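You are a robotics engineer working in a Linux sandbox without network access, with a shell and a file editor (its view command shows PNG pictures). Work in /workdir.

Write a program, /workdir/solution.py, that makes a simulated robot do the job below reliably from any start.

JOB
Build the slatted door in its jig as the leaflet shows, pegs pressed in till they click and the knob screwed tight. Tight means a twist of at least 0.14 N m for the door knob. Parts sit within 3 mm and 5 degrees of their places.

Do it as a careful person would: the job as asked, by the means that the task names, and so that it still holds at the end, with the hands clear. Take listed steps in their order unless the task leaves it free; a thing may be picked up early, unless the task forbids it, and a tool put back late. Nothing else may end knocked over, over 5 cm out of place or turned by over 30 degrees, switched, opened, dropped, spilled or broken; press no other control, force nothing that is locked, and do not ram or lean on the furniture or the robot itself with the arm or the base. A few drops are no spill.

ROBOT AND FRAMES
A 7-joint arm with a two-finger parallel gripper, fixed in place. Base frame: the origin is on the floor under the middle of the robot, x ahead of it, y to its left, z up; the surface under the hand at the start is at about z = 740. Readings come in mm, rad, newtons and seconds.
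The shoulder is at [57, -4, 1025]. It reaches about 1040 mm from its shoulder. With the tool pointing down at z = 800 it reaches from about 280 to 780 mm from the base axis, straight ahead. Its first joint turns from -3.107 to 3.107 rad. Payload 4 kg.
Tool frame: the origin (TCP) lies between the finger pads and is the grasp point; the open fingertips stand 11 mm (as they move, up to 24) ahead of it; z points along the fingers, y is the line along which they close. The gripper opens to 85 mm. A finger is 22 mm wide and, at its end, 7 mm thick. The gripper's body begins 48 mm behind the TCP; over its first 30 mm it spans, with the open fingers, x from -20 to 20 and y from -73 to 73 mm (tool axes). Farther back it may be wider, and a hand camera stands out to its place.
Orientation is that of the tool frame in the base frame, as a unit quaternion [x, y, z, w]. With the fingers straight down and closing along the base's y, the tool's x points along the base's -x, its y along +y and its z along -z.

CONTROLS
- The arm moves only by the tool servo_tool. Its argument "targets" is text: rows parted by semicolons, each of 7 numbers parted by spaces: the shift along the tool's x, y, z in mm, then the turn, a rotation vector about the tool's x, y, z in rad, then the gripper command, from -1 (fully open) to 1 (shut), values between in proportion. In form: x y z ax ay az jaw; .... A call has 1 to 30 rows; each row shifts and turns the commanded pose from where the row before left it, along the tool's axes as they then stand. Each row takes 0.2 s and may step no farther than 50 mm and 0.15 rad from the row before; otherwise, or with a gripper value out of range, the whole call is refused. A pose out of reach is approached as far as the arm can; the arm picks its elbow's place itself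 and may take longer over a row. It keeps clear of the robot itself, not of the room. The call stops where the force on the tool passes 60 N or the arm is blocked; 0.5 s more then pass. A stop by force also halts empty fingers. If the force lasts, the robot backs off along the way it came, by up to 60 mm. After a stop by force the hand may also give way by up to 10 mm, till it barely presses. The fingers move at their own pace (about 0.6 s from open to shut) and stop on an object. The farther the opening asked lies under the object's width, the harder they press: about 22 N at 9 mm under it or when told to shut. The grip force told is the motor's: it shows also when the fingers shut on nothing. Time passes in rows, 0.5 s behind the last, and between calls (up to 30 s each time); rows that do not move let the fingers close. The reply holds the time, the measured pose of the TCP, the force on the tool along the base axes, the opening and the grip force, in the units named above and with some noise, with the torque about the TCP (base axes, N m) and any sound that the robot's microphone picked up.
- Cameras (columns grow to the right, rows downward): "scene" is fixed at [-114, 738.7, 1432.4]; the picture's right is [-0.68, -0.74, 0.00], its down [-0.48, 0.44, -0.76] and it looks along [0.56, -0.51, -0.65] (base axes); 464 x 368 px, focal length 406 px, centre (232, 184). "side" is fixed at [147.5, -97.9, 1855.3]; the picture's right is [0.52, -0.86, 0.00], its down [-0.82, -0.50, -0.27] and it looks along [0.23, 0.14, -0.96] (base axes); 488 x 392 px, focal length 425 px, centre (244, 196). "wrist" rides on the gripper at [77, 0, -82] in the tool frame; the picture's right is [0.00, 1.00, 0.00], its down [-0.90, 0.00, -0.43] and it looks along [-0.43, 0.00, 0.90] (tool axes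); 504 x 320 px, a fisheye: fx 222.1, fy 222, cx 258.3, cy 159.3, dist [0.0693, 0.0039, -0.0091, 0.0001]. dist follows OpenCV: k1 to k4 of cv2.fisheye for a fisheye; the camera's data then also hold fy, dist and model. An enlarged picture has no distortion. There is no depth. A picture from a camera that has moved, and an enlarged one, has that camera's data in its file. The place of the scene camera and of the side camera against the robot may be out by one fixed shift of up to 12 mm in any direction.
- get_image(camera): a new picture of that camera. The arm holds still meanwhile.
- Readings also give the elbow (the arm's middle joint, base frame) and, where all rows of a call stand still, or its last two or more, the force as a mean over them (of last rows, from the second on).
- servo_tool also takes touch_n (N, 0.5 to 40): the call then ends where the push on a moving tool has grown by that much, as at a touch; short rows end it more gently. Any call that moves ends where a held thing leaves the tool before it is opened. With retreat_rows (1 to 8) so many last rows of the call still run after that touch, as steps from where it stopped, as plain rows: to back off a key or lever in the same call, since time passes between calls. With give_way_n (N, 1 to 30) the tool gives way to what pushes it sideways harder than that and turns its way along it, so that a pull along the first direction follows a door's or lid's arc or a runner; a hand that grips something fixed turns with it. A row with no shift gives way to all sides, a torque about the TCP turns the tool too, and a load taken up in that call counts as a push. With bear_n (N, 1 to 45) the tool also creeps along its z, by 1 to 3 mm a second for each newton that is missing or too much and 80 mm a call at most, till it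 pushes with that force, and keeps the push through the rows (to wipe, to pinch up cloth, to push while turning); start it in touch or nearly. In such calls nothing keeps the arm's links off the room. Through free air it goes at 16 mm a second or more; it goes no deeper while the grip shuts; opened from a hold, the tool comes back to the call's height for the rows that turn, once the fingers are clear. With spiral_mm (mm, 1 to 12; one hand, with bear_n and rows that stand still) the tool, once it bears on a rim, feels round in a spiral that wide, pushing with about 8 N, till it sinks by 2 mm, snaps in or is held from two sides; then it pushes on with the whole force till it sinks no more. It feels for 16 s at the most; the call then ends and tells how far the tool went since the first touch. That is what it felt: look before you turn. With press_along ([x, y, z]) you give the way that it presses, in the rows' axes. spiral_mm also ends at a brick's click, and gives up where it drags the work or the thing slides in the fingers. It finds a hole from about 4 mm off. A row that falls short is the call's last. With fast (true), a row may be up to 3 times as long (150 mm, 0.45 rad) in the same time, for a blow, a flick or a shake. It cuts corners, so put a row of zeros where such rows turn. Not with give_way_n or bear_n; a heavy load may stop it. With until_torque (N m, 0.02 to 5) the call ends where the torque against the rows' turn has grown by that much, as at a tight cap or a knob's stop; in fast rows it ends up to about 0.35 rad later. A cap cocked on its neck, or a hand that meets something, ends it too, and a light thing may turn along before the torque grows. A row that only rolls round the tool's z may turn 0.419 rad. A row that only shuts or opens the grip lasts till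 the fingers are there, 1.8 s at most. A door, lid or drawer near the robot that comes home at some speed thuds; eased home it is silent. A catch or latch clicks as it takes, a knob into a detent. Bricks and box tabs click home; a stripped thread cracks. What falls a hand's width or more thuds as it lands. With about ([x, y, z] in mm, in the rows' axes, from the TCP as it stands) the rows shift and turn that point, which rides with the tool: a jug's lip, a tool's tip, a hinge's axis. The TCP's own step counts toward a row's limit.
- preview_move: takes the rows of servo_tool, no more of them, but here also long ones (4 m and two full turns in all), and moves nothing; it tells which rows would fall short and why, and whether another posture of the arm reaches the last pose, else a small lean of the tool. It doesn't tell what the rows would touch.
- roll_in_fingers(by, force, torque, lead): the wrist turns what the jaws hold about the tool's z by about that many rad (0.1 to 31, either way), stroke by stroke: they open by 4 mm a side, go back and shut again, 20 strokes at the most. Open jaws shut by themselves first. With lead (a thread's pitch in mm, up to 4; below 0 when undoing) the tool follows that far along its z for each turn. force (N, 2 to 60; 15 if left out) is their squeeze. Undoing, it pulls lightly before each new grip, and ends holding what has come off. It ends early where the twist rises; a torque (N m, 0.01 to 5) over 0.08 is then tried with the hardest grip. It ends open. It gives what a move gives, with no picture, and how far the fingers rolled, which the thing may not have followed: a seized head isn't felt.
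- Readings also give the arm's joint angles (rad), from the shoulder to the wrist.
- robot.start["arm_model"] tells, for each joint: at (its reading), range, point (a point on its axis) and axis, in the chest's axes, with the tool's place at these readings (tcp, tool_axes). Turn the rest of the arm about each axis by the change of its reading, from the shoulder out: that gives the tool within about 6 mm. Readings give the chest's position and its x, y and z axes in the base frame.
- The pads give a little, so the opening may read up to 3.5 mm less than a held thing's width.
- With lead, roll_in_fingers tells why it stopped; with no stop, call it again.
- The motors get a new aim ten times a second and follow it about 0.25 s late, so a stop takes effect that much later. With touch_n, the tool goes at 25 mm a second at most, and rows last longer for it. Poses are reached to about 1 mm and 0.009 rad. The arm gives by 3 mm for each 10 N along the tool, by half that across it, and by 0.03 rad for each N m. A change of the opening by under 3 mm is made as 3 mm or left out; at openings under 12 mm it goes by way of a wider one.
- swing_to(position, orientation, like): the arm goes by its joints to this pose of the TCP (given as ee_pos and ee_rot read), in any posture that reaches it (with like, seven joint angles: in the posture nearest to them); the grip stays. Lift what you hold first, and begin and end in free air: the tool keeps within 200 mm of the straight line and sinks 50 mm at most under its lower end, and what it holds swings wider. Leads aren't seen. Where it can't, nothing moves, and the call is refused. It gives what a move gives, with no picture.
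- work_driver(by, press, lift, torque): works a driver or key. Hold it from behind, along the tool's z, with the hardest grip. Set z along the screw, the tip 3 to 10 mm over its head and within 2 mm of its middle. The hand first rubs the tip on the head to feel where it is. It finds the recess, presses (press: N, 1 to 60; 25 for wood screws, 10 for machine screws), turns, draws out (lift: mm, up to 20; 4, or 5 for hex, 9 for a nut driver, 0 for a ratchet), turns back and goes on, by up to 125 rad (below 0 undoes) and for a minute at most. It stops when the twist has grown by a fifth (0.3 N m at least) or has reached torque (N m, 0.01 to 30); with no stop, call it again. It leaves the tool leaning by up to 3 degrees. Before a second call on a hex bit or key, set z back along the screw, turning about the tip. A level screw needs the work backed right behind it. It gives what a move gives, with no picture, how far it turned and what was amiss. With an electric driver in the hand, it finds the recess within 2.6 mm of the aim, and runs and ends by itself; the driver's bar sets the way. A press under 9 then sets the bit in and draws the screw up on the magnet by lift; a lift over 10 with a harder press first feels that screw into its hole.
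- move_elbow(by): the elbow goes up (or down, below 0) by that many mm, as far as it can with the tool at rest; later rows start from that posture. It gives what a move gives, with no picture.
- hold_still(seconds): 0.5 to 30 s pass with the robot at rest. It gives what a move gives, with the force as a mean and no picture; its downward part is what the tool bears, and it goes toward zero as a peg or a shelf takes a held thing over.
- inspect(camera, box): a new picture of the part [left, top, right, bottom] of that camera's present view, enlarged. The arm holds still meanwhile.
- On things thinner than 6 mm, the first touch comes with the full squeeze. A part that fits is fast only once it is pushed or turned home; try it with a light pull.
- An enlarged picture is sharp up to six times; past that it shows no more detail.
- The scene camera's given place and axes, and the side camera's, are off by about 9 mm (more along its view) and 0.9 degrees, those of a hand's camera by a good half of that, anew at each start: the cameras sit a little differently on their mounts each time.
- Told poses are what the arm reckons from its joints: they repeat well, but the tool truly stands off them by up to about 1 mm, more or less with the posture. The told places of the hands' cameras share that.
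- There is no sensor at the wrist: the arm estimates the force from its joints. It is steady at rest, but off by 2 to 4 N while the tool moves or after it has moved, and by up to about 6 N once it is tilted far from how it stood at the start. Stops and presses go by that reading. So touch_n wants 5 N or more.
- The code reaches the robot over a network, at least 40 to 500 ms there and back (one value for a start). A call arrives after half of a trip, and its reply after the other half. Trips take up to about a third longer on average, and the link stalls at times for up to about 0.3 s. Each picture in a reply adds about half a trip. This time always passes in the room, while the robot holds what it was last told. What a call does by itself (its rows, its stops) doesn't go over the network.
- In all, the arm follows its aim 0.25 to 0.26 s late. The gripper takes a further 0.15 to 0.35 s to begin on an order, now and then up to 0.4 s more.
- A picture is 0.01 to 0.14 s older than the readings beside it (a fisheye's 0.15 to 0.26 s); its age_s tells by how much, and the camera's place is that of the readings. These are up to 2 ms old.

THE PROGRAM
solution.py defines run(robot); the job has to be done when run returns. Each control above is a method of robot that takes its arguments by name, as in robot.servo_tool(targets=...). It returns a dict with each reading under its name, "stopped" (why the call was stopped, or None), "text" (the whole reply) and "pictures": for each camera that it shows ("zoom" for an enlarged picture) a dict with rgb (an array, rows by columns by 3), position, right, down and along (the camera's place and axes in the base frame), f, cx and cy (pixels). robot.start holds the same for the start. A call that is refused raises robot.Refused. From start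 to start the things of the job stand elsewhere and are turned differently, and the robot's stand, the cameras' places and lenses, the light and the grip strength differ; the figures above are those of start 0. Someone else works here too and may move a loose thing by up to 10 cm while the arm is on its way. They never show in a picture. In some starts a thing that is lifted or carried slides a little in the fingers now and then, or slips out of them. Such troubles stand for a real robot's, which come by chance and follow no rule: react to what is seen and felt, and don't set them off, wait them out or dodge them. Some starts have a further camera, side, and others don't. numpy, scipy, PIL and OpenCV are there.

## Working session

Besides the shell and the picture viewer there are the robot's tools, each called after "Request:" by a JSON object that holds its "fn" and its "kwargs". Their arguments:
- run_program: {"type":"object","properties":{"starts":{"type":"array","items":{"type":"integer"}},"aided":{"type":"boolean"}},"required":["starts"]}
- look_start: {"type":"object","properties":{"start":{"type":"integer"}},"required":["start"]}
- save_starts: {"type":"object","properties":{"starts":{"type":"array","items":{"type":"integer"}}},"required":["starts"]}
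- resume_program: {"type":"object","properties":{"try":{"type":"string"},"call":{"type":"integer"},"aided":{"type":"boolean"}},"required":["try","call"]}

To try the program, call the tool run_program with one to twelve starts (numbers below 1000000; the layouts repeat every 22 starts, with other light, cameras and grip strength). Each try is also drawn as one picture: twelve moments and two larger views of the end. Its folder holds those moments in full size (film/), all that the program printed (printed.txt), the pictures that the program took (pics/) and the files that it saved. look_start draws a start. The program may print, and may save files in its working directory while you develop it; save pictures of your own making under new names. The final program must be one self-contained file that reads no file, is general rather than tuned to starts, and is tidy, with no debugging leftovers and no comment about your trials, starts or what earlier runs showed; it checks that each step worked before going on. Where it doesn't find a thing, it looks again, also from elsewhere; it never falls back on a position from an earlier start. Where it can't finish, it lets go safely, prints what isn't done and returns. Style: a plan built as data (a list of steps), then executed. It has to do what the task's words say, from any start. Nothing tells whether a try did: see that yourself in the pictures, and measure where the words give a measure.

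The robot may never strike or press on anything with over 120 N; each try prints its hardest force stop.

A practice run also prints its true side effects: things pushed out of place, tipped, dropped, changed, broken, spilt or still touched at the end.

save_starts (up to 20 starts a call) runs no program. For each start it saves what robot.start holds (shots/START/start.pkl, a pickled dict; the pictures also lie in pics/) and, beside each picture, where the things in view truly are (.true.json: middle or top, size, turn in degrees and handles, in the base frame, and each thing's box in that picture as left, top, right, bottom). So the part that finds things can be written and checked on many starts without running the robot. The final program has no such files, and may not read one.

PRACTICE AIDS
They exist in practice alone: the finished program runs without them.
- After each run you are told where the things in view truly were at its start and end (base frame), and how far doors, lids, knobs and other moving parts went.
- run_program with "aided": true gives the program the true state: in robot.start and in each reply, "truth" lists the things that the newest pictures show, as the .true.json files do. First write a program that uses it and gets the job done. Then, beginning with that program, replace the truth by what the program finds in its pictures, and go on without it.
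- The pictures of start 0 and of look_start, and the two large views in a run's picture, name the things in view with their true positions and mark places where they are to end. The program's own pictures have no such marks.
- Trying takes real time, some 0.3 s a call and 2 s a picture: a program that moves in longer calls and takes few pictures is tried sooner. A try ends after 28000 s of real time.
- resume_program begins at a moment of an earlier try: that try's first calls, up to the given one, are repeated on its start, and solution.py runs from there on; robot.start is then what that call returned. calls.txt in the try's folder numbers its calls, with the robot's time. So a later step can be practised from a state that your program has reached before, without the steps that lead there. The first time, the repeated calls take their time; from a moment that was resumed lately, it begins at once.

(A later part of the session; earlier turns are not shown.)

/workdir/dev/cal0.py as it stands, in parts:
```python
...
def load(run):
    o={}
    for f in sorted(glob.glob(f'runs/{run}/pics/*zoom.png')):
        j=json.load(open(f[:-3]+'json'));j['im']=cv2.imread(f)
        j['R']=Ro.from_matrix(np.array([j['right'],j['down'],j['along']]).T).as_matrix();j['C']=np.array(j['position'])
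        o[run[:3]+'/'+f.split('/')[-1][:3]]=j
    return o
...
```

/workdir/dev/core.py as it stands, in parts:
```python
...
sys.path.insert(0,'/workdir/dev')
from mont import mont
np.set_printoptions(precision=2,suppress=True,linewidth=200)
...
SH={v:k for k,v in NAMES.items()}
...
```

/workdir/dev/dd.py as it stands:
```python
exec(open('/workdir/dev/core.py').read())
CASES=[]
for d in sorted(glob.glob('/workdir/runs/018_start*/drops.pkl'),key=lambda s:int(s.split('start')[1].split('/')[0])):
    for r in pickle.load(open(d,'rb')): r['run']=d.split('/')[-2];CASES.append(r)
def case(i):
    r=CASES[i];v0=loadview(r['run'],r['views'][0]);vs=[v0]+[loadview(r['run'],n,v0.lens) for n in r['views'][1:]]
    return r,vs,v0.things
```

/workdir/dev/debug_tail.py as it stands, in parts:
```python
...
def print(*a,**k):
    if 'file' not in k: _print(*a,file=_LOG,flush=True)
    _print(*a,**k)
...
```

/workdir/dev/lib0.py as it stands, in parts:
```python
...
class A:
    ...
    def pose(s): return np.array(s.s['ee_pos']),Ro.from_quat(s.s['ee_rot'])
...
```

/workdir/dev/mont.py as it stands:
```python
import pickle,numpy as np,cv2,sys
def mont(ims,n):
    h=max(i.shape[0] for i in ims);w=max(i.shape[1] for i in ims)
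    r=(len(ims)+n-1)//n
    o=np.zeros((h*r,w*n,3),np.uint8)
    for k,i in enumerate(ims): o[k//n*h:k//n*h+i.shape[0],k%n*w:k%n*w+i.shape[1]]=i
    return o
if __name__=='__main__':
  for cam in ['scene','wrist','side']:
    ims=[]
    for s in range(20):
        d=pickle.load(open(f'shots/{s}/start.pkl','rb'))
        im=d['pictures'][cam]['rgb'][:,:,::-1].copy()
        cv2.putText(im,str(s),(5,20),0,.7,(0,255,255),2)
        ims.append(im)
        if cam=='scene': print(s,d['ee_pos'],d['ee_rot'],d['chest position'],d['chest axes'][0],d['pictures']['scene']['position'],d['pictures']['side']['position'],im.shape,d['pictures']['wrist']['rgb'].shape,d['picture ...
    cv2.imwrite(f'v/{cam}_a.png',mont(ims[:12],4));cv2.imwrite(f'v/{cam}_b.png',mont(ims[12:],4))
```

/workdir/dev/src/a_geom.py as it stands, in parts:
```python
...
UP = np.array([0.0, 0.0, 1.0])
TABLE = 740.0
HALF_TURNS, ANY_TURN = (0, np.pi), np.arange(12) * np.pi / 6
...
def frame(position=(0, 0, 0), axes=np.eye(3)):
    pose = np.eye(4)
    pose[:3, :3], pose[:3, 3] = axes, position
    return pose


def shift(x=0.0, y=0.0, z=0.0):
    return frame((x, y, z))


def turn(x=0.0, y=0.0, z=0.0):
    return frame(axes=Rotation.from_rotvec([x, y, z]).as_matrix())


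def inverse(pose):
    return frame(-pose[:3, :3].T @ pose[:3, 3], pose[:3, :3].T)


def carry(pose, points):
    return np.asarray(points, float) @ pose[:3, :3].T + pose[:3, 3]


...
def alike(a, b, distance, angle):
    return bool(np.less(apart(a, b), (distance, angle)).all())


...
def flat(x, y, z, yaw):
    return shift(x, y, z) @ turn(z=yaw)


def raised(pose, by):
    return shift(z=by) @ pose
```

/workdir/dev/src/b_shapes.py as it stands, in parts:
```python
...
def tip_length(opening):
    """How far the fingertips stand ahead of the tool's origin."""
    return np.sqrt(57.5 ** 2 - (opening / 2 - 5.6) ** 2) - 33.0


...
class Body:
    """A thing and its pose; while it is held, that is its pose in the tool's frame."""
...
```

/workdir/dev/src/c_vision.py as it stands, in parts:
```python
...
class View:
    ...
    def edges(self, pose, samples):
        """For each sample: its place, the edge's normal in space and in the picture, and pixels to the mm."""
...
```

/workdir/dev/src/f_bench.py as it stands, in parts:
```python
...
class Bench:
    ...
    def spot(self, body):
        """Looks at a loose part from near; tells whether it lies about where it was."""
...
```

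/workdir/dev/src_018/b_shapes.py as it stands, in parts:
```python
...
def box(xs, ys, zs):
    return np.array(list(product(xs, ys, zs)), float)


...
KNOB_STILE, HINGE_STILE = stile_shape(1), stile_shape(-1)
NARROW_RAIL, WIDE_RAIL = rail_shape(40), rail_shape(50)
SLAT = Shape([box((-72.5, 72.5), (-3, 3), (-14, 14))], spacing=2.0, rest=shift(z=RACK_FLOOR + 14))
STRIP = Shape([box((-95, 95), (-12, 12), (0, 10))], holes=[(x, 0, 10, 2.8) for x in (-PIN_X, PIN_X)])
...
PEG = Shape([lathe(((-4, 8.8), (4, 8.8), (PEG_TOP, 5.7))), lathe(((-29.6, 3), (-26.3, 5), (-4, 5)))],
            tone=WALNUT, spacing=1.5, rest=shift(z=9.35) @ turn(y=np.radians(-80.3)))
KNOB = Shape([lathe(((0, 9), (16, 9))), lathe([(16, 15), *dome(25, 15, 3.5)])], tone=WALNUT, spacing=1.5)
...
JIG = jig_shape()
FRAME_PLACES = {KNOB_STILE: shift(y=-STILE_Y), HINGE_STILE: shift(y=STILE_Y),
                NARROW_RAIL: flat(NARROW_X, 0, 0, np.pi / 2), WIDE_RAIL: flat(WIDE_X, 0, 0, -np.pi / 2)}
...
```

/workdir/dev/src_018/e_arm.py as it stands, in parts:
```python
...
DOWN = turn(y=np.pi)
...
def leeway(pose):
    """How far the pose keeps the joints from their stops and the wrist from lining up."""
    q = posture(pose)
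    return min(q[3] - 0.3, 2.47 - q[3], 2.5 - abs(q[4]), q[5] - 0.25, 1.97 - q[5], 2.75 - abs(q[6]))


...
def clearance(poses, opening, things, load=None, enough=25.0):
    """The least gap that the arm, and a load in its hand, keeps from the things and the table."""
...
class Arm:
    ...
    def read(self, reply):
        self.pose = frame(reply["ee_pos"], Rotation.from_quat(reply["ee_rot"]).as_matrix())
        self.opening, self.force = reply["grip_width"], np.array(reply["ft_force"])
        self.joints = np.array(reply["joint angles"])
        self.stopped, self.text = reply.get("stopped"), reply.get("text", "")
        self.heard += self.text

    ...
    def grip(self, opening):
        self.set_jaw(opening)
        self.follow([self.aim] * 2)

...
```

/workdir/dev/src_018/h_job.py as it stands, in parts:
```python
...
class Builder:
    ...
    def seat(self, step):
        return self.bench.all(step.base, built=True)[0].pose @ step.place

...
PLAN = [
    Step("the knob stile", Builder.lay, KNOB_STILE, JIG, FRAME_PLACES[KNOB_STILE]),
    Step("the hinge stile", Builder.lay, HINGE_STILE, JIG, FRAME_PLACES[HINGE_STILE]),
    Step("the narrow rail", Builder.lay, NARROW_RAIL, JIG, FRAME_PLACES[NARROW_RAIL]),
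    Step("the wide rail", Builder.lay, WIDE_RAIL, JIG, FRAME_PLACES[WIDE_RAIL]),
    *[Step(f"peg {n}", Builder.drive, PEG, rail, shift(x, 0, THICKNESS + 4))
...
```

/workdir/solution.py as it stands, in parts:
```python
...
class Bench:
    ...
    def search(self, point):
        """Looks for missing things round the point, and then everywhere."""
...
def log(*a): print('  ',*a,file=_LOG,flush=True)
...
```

```bash
cd /workdir; cat > dev/src/g_grips.py <<'E'
# ---------------------------------------------------------------- grips and ways in

# bites: how much of a part's height the pads may cover; offsets: of the grip along the part;
# twins: turns that leave the part the same; way: its way in, as height over the seat, shift along x and y, pitch
# and roll, so that it meets one edge after another; shorts: heights over the seat at which it may be let go;
# caught: the height under which the seat has hold of it; guard: the force that ends the way;
# release: how far each finger opens to let it go; overrun: how far past its short it is led, if it touches nothing.
Handling = namedtuple("Handling", "bites offsets twins way shorts caught guard release overrun", defaults=(4.0, 0.0))
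END_FOR_END, ALL_ROUND = [turn(z=angle) for angle in HALF_TURNS], [turn(z=angle) for angle in ANY_TURN]


def either_face(shape):
    return [frame(shape.middle) @ turn(x=roll) @ twin @ frame(-shape.middle) for roll in HALF_TURNS for twin in END_FOR_END]


def stile_handling(inward):
    way = [(34, 0, 0, 0), (18, -1.5, 2 * inward, 0.025), (10.5, -1.5, 2 * inward, 0.025), (10.5, 1.2, 2 * inward, 0.025),
           (6.5, 1.0, 2 * inward, 0), (5, 0, 0, 0)]
    return Handling((15, 10), (-2, -20, 18, -42, 36), [np.eye(4)], way, (0,), 4, 20, overrun=2)


RAIL_WAY = [(48, 0, 0, 0), (23, -1.5, 1.5, 0.04), (15, -1.5, 1.5, 0.04), (15, 1.2, 1.5, 0.04), (12.3, 1.0, 1.5, 0),
            (12.3, 0, -0.2, 0)]
RAIL_HANDLING = Handling((15, 10), (0, -22, 22, -40, 40), END_FOR_END, RAIL_WAY, (0,), 4, 20, overrun=2)
SLAT_WAY = [(60, 0, 0, 0), (50, -2, 1, 0.1), (33, -2, 1, 0.1), (32, 0.4, 1, 0.1), (26.5, 0.9, 1, 0.03), (24.5, 0.3, 0.7, 0)]
HANDLING = {
    KNOB_STILE: stile_handling(1),
    HINGE_STILE: stile_handling(-1),
    NARROW_RAIL: RAIL_HANDLING,
    WIDE_RAIL: RAIL_HANDLING,
    PEG: Handling((12,), (0,), ALL_ROUND, [(42, 0, 0, 0), (30, 0, 0, 0)], (12, 15), 19.5, 10),
    SLAT: Handling((11, 8, 5), (0, -15, 15, -32, 32, -46, 46), either_face(SLAT), SLAT_WAY, (3, 7, 11, 15, 19, 23.5), 27, 15),
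    STRIP: Handling((8,), (0, -22, 22, -40, 40), either_face(STRIP), [(28, 0, 0, 0), (13, 0, 0, 0)], (0,), 6, 10, overrun=2),
    KNOB: Handling((11,), (0,), ALL_ROUND, [(28, 0, 0, 0), (15, 0, 0, 0)], (3,), 8, 6),
}
# A slat that lay flat is held by its edges.  It goes in until the lower finger touches, and slides on by its weight.
BY_THE_EDGES = HANDLING[SLAT]._replace(way=[(z, x, 1.5 * y, pitch, -0.08) for z, x, y, pitch in SLAT_WAY],
                                       shorts=(31,), release=2.2, overrun=9)
HEADS = {PEG: (0.0, 17.6, 7.55), KNOB: (20.5, 30.0, 6.5)}  # height, width and how far the pads reach under the middle
LOOK_HEIGHT = 55.0
LEANS = np.arange(-6, 7) * 0.16
Grip = namedtuple("Grip", "cost tool width away")
Choice = namedtuple("Choice", "merit tool width away spare twin how short")


def lead(shape, short, x=0.0, y=0.0, pitch=0.0, roll=0.0):
    """A point of a part's way in, as its pose in the frame of its seat."""
    return shift(x, y, short + shape.low[2]) @ turn(y=pitch) @ turn(x=roll) @ shift(z=-shape.low[2])


def way_end(shape, how, short):
    return lead(shape, short) if how is not BY_THE_EDGES else lead(shape, short, *how.way[-1][1:])


def pinch(point, yaw, lean, width, bite):
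    """The tool's pose that has the pads' lowest corner at the point's level and their touching part over it."""
    axes = (turn(z=yaw) @ turn(y=lean) @ DOWN)[:3, :3]
    pad = box(np.linspace(-11, 11, 12), (0,), tip_length(width) - np.arange(36)) @ axes.T
    lowest = pad[:, 2].min()
    touching = pad[pad[:, 2] < lowest + bite].mean(0)
    return frame(point - np.r_[touching[:2], lowest], axes)


def bar_grips(body):
    """Grips across a long part, on whichever face it lies."""
    how = HANDLING[body.shape]
    for roll in (turn(x=quarter * np.pi / 2) for quarter in range(4)):
        base, corners = body.pose @ roll, carry(inverse(roll), np.vstack(body.shape.pieces))
        (_, near, foot), (_, far, top) = corners.min(0), corners.max(0)
        bites = {min(bite, top - foot - 1) for bite in how.bites} if base[2, 2] > 0.55 else ()
        for yaw, offset, bite, lean in product(HALF_TURNS, how.offsets, bites, LEANS):
            tool = base @ pinch(np.array([offset, (near + far) / 2, top - bite]), yaw, lean, far - near, bite)
            yield Grip(4 * abs(lean) + abs(offset) / 25 + 0.4 * (how.bites[0] - bite), tool, far - near, base[:3, 2])


def head_grips(body):
    """Grips across the head of a peg or the knob, leaning toward its axis."""
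    (height, width, depth), axis = HEADS[body.shape], body.pose[:3, 2]
    point = carry(body.pose, (0, 0, height)) - depth * UP
    for yaw, lean in product(np.arctan2(axis[1], axis[0]) + np.array(ANY_TURN if abs(axis[2]) > 0.98 else HALF_TURNS), LEANS):
        tool = pinch(point, yaw, lean, width, HANDLING[body.shape].bites[0])
        slant = np.arccos(np.clip(-tool[:3, 2] @ axis, -1, 1))
        yield Grip(4 * max(0, slant - 0.65) + 4 * max(0, abs(lean) - 0.75) + 0.3 * abs(lean), tool, width, UP)


def rough_grips(body):
    """Grips from any side: good enough to move a peg or the knob to a better spot."""
    corners, axis = carry(body.pose, body.shape.corners), body.pose[:3, 2]
    middle = carry(body.pose, (0, 0, body.shape.corners[:, 2].mean() / (2 if body.shape is PEG else 1)))
    for skew, offset, lean in product(np.arange(24) * np.pi / 12, (0, -6, 6), LEANS[::2]):
        yaw = np.arctan2(axis[1], axis[0]) + skew
        axes = turn(z=yaw)[:3, :3]
        across = (corners - middle) @ axes[:, 1]
        point = middle + axes @ (offset, (across.min() + across.max()) / 2, 0)
        tool = pinch(np.r_[point[:2], max(corners[:, 2].min() + 1.8, middle[2] - 9)], yaw, lean, np.ptp(across), 12)
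        cost = 2 * abs(lean) + abs(offset) / 4 + 2 * abs(np.sin(2 * skew)) + 12 * (body.shape is KNOB)
        yield Grip(cost, tool, np.ptp(across), UP)


def choose(body, seat, things, near=None):
    """The best grip on the body with which it can be put on the seat (if one is given), or None."""
    others = [thing for thing in things if thing is not body]
    grips = list(head_grips(body) if body.shape in HEADS else bar_grips(body))
    if body.shape in HEADS and seat is None:
        grips += rough_grips(body)
    if near is not None:
        grips = [grip._replace(cost=grip.cost - 2 * alike(near, grip.tool, 12, 0.12)) for grip in grips]
    best = None
    for cost, tool, width, away in sorted(grips, key=lambda grip: grip.cost):
        if best and best.merit >= 5.2 + 4.5 * (seat is not None) - cost:
            break
        way = [frame(by * away) @ tool for by in (0, 10, 25, LOOK_HEIGHT)]
        ease = min(leeway(way[0]), leeway(way[-1]))
        if ease < 0:
            continue
        gap, spare = max((min(clearance(way, width + 2 * spare, others, enough=5), spare,
                              5 * clearance(way[:1], width + 2 * spare, [body], enough=5)), spare) for spare in (2.5, 4, 7))
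        for twin in HANDLING[body.shape].twins if gap > 0.5 else ():
            hold = inverse(body.pose @ twin) @ tool
            merit, how, short = (0.0, None, 0.0) if seat is None else placing(body.shape, hold, width, seat, others)
            merit += min(gap, 3) + spare / 10 + 5 * min(ease, 0.3) - cost
            if short is not None and (best is None or merit > best.merit):
                best = Choice(merit, tool, width, away, spare, twin, how, short)
    return best


def placing(shape, hold, width, seat, others):
    """The merit (4.5 at most) of putting a part on the seat with the tool at hold in its frame, how, and where to let go."""
    by_edges = shape is SLAT and hold[1, 2] > 0.9
    how = BY_THE_EDGES if by_edges else HANDLING[shape]
    if by_edges or hold[2, 2] < (-0.999 if shape is KNOB else -0.56):
        ease = min(leeway(seat @ way_end(shape, how, by) @ hold) for by in (how.shorts[0], how.way[0][0]))
        for number, short in enumerate(how.shorts if ease > 0 else ()):
            way = [seat @ way_end(shape, how, by) @ hold for by in (short, short + 8, how.way[0][0])]
            gap = min(clearance(way, width + 2 * how.release, others, enough=4), clearance(way[:1], width, others, enough=4))
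            if gap > 1.0:
                return min(gap, 3) / 2 + 7.5 * min(ease, 0.4) - 0.3 * number, how, short
    return 0.0, None, None


def awry(shape, pose):
    """By what angle a part in this pose is off a way of lying in which it can be taken for its seat."""
    if shape in HEADS:
        return abs(np.arccos(pose[2, 2].clip(-1, 1)) - np.arccos(shape.rest[2, 2]))
    return np.arccos(min(1.0, abs(pose[2, 1:3]).max() if shape is SLAT else abs(pose[2, 2]) if shape is STRIP else pose[2, 2]))


def misplacement(body, seat):
    """How far the body's corners lie from the seat, for the best of its twins; and that twin's pose."""
    corners = body.shape.corners
    poses = [body.pose @ twin for twin in HANDLING[body.shape].twins]
    if body.shape in HEADS:
        corners, poses = corners * UP, [body.pose]
    errors = [np.linalg.norm(carry(pose, corners) - carry(seat, corners), axis=1).max() for pose in poses]
    return min(errors), poses[np.argmin(errors)]


E
cat > dev/q9.py <<'E'
exec(open('/workdir/dev/dd.py').read())
F={**pickle.load(open('/workdir/dev/fall0.pkl','rb')),**pickle.load(open('/workdir/dev/fall1.pkl','rb'))}
for i in range(int(sys.argv[1]),50,2):
    r,vs,known=case(i);sh=SH[r['shape']]
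    if i not in F or F[i][0]<.6: continue
    b=Body(sh,F[i][1]);t=time.time();J=[k for k in known if k.shape is JIG][0].pose
    if sh is KNOB and b.pose[2,2]>.99: b.pose=flat(*b.pose[:3,3],0)
    low=carry(b.pose,sh.corners)[:,2].min()-TABLE
    if abs(low)<2.5: b.pose=raised(b.pose,-low)
    n=len([k for k in known if k.shape is SLAT and k.built])
    st=[s for s in PLAN if s.shape is sh][n if sh is SLAT else 0];seat=J@FRAME_PLACES.get(st.base,np.eye(4))@st.place
    c=choose(b,seat,known+[b]);kind='direct'
    if not c: c=choose(b,None,known+[b]);kind='restage'
    print('%2d %-11s %.1fs'%(i,r['shape'],time.time()-t),'NONE' if not c else '%s merit %.1f w %.0f spare %.1f short %s edges %s toolz %s'%(kind,c.merit,c.width,c.spare,c.short,c.how is BY_THE_EDGES,c.tool[:3,2]),flush=True)
E
sed -i 's/^from mont import mont/from mont import mont/' dev/core.py; (python3 dev/q9.py 0 > /tmp/a.txt 2>&1 & python3 dev/q9.py 1 > /tmp/b.txt 2>&1; wait); sort -n /tmp/a.txt /tmp/b.txt | cut -c1-110
```

```text
 0 PEG         1.4s restage merit 4.9 w 37 spare 7.0 short 0.0 edges False toolz [ 0.  0. -1.]
 1 PEG         0.6s direct merit 7.6 w 18 spare 7.0 short 12 edges False toolz [ 0.57 -0.17 -0.8 ]
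 2 PEG         0.4s direct merit 9.7 w 18 spare 7.0 short 12 edges False toolz [-0.15  0.04 -0.99]
 3 SLAT        0.7s direct merit 9.7 w 6 spare 7.0 short 3 edges False toolz [-0.    0.63 -0.78]
 4 SLAT        3.7s NONE
 5 SLAT        0.1s direct merit 9.7 w 6 spare 7.0 short 3 edges False toolz [-0.   -0.01 -1.  ]
 6 KNOB        0.9s direct merit 8.7 w 30 spare 7.0 short 3 edges False toolz [-0. -0. -1.]
 7 HINGE_STILE 0.5s direct merit 9.6 w 44 spare 7.0 short 0 edges False toolz [ 0. -0. -1.]
 8 NARROW_RAIL 0.3s direct merit 9.2 w 40 spare 7.0 short 0 edges False toolz [ 0. -0. -1.]
 9 PEG         0.1s direct merit 8.3 w 18 spare 7.0 short 12 edges False toolz [ 0.38 -0.26 -0.89]
10 WIDE_RAIL   0.5s direct merit 9.6 w 50 spare 7.0 short 0 edges False toolz [ 0.05 -0.   -1.  ]
11 PEG         0.6s restage merit 4.9 w 37 spare 4.0 short 0.0 edges False toolz [-0.  0. -1.]
12 KNOB        0.3s restage merit -7.1 w 33 spare 4.0 short 0.0 edges False toolz [-0. -0. -1.]
13 SLAT        0.5s direct merit 6.7 w 28 spare 7.0 short 31 edges True toolz [-0.16 -0.   -0.99]
14 SLAT        0.2s direct merit 6.8 w 28 spare 7.0 short 31 edges True toolz [-0.01  0.17 -0.99]
15 SLAT        0.1s direct merit 6.8 w 28 spare 7.0 short 31 edges True toolz [-0. -0. -1.]
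16 STRIP       0.3s direct merit 9.4 w 24 spare 7.0 short 0 edges False toolz [ 0.02 -0.1  -0.99]
17 STRIP       0.4s direct merit 6.6 w 24 spare 7.0 short 0 edges False toolz [ 0.6   0.06 -0.8 ]
18 KNOB        0.5s direct merit 8.7 w 30 spare 7.0 short 3 edges False toolz [-0. -0. -1.]
19 PEG         0.1s direct merit 9.3 w 18 spare 7.0 short 12 edges False toolz [ 0.68 -0.23 -0.7 ]
20 PEG         0.1s direct merit 8.4 w 18 spare 7.0 short 12 edges False toolz [-0.17 -0.57 -0.8 ]
21 PEG         0.1s restage merit 4.9 w 18 spare 7.0 short 0.0 edges False toolz [-0. -0. -1.]
22 SLAT        0.1s direct merit 7.3 w 28 spare 7.0 short 31 edges True toolz [-0.01 -0.22 -0.98]
23 SLAT        0.4s direct merit 6.0 w 28 spare 7.0 short 31 edges True toolz [ 0.21 -0.22 -0.95]
24 SLAT        0.4s direct merit 5.7 w 28 spare 4.0 short 31 edges True toolz [ 0.02 -0.22 -0.98]
25 PEG         0.1s restage merit 5.2 w 37 spare 7.0 short 0.0 edges False toolz [ 0. -0. -1.]
26 PEG         0.0s direct merit 9.7 w 18 spare 7.0 short 12 edges False toolz [ 0.  0. -1.]
27 KNOB        0.2s direct merit 9.7 w 30 spare 7.0 short 3 edges False toolz [ 0.  0. -1.]
28 SLAT        0.2s direct merit 5.7 w 28 spare 4.0 short 31 edges True toolz [ 0.1   0.01 -0.99]
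29 SLAT        0.1s direct merit 9.7 w 6 spare 7.0 short 3 edges False toolz [-0.    0.01 -1.  ]
30 SLAT        0.1s direct merit 6.6 w 28 spare 7.0 short 31 edges True toolz [-0.16  0.02 -0.99]
31 STRIP       0.0s direct merit 9.4 w 24 spare 7.0 short 0 edges False toolz [ 0.04 -0.   -1.  ]
32 STRIP       0.1s direct merit 9.4 w 24 spare 7.0 short 0 edges False toolz [ 0. -0. -1.]
34 SLAT        0.5s direct merit 9.7 w 6 spare 7.0 short 3 edges False toolz [ 0.01 -0.   -1.  ]
35 SLAT        0.0s direct merit 7.3 w 28 spare 7.0 short 31 edges True toolz [-0.01  0.38 -0.92]
36 SLAT        0.1s direct merit 7.3 w 28 spare 7.0 short 31 edges True toolz [ 0.01  0.38 -0.93]
37 STRIP       0.1s direct merit 9.4 w 24 spare 7.0 short 0 edges False toolz [ 0.07  0.27 -0.96]
38 HINGE_STILE 0.2s direct merit 9.6 w 44 spare 7.0 short 0 edges False toolz [ 0. -0. -1.]
39 NARROW_RAIL 0.4s direct merit 9.6 w 40 spare 7.0 short 0 edges False toolz [ 0. -0. -1.]
40 WIDE_RAIL   0.1s direct merit 9.2 w 50 spare 7.0 short 0 edges False toolz [ 0. -0. -1.]
41 KNOB        0.8s restage merit -1.9 w 30 spare 7.0 short 0.0 edges False toolz [ 0.54  0.48 -0.7 ]
42 PEG         0.1s direct merit 8.0 w 18 spare 7.0 short 12 edges False toolz [-0.23 -0.55 -0.8 ]
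43 PEG         0.1s direct merit 8.0 w 18 spare 7.0 short 12 edges False toolz [ 0.4   0.45 -0.8 ]
44 PEG         0.1s direct merit 8.1 w 18 spare 7.0 short 12 edges False toolz [ 0.04  0.46 -0.89]
45 PEG         0.2s restage merit 5.2 w 37 spare 7.0 short 0.0 edges False toolz [ 0. -0. -1.]
46 PEG         0.1s direct merit 4.9 w 18 spare 7.0 short 12 edges False toolz [-0.52 -0.29 -0.8 ]
47 SLAT        8.1s NONE
48 SLAT        0.1s direct merit 7.3 w 28 spare 7.0 short 31 edges True toolz [-0.   -0.49 -0.87]
49 SLAT        0.1s direct merit 9.7 w 6 spare 7.0 short 3 edges False toolz [ 0. -0. -1.]
```

```bash
cd /workdir; python3 - <<'E'
import re,glob,collections
D=collections.defaultdict(list)
for f in glob.glob('runs/01[48]_start*/log.txt'):
    name=None;ch=[]
    for l in open(f):
        m=re.search(r'(spot) (\w+)',l)
        if m: name=m.group(2)
        m=re.search(r'check \d+ ([\d.]+)/(\d+)',l)
        if m: ch.append((float(m.group(1)),int(m.group(2))))
        m=re.search(r'misfit ([\d.]+)',l)
        if m: D[name].append((max(ch[-2:]),float(m.group(1))));ch=[]
for k,v in D.items(): print(k,len(v),'share',sorted(x[0][0] for x in v)[:6],'n',min(x[0][1] for x in v),'misfit',sorted(x[1] for x in v)[-6:])
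E
ls runs/017_start1; grep -i -A12 "knob" runs/017_start1/printed.txt | cut -c1-300 | tail -12; cat runs/017_start1/solution.py | tail -14
```

```text
KNOB_STILE 14 share [0.92, 0.93, 0.93, 0.93, 0.93, 0.94] n 248 misfit [1.0, 1.0, 1.0, 1.0, 1.1, 1.1]
HINGE_STILE 11 share [0.92, 0.93, 0.96, 0.96, 0.96, 0.96] n 220 misfit [0.8, 0.8, 0.9, 0.9, 1.2, 1.3]
NARROW_RAIL 11 share [0.87, 0.92, 0.94, 0.94, 0.94, 0.94] n 191 misfit [0.9, 1.0, 1.1, 1.2, 1.2, 1.8]
WIDE_RAIL 11 share [0.88, 0.9, 0.9, 0.92, 0.93, 0.94] n 193 misfit [1.0, 1.3, 1.4, 1.6, 2.1, 2.3]
PEG 12 share [0.54, 0.59, 0.63, 0.7, 0.74, 0.74] n 32 misfit [0.9, 0.9, 0.9, 0.9, 1.0, 1.4]
SLAT 29 share [0.68, 0.81, 0.82, 0.83, 0.85, 0.85] n 67 misfit [2.3, 2.4, 2.5, 2.5, 4.3, 22.0]
STRIP 2 share [0.97, 0.99] n 125 misfit [1.0, 2.0]
KNOB 1 share [0.01] n 78 misfit [0.4]
calls.txt
film
film.png
pics
printed.txt
solution.py
import re
def short(r): return ' | '.join(l for l in r['text'].split('\n') if not re.match('(elbow|chest position|chest axes|mean force):',l))
def run(robot):
    print(short(robot.start))
    for i in range(5):
        r=robot.roll_in_fingers(by=31,lead=1,torque=0.2);print(short(r),'STOPPED',r['stopped'])
        if 'stop' in r['text']: break
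    robot.inspect(camera='wrist',box=[160,60,360,260])
```

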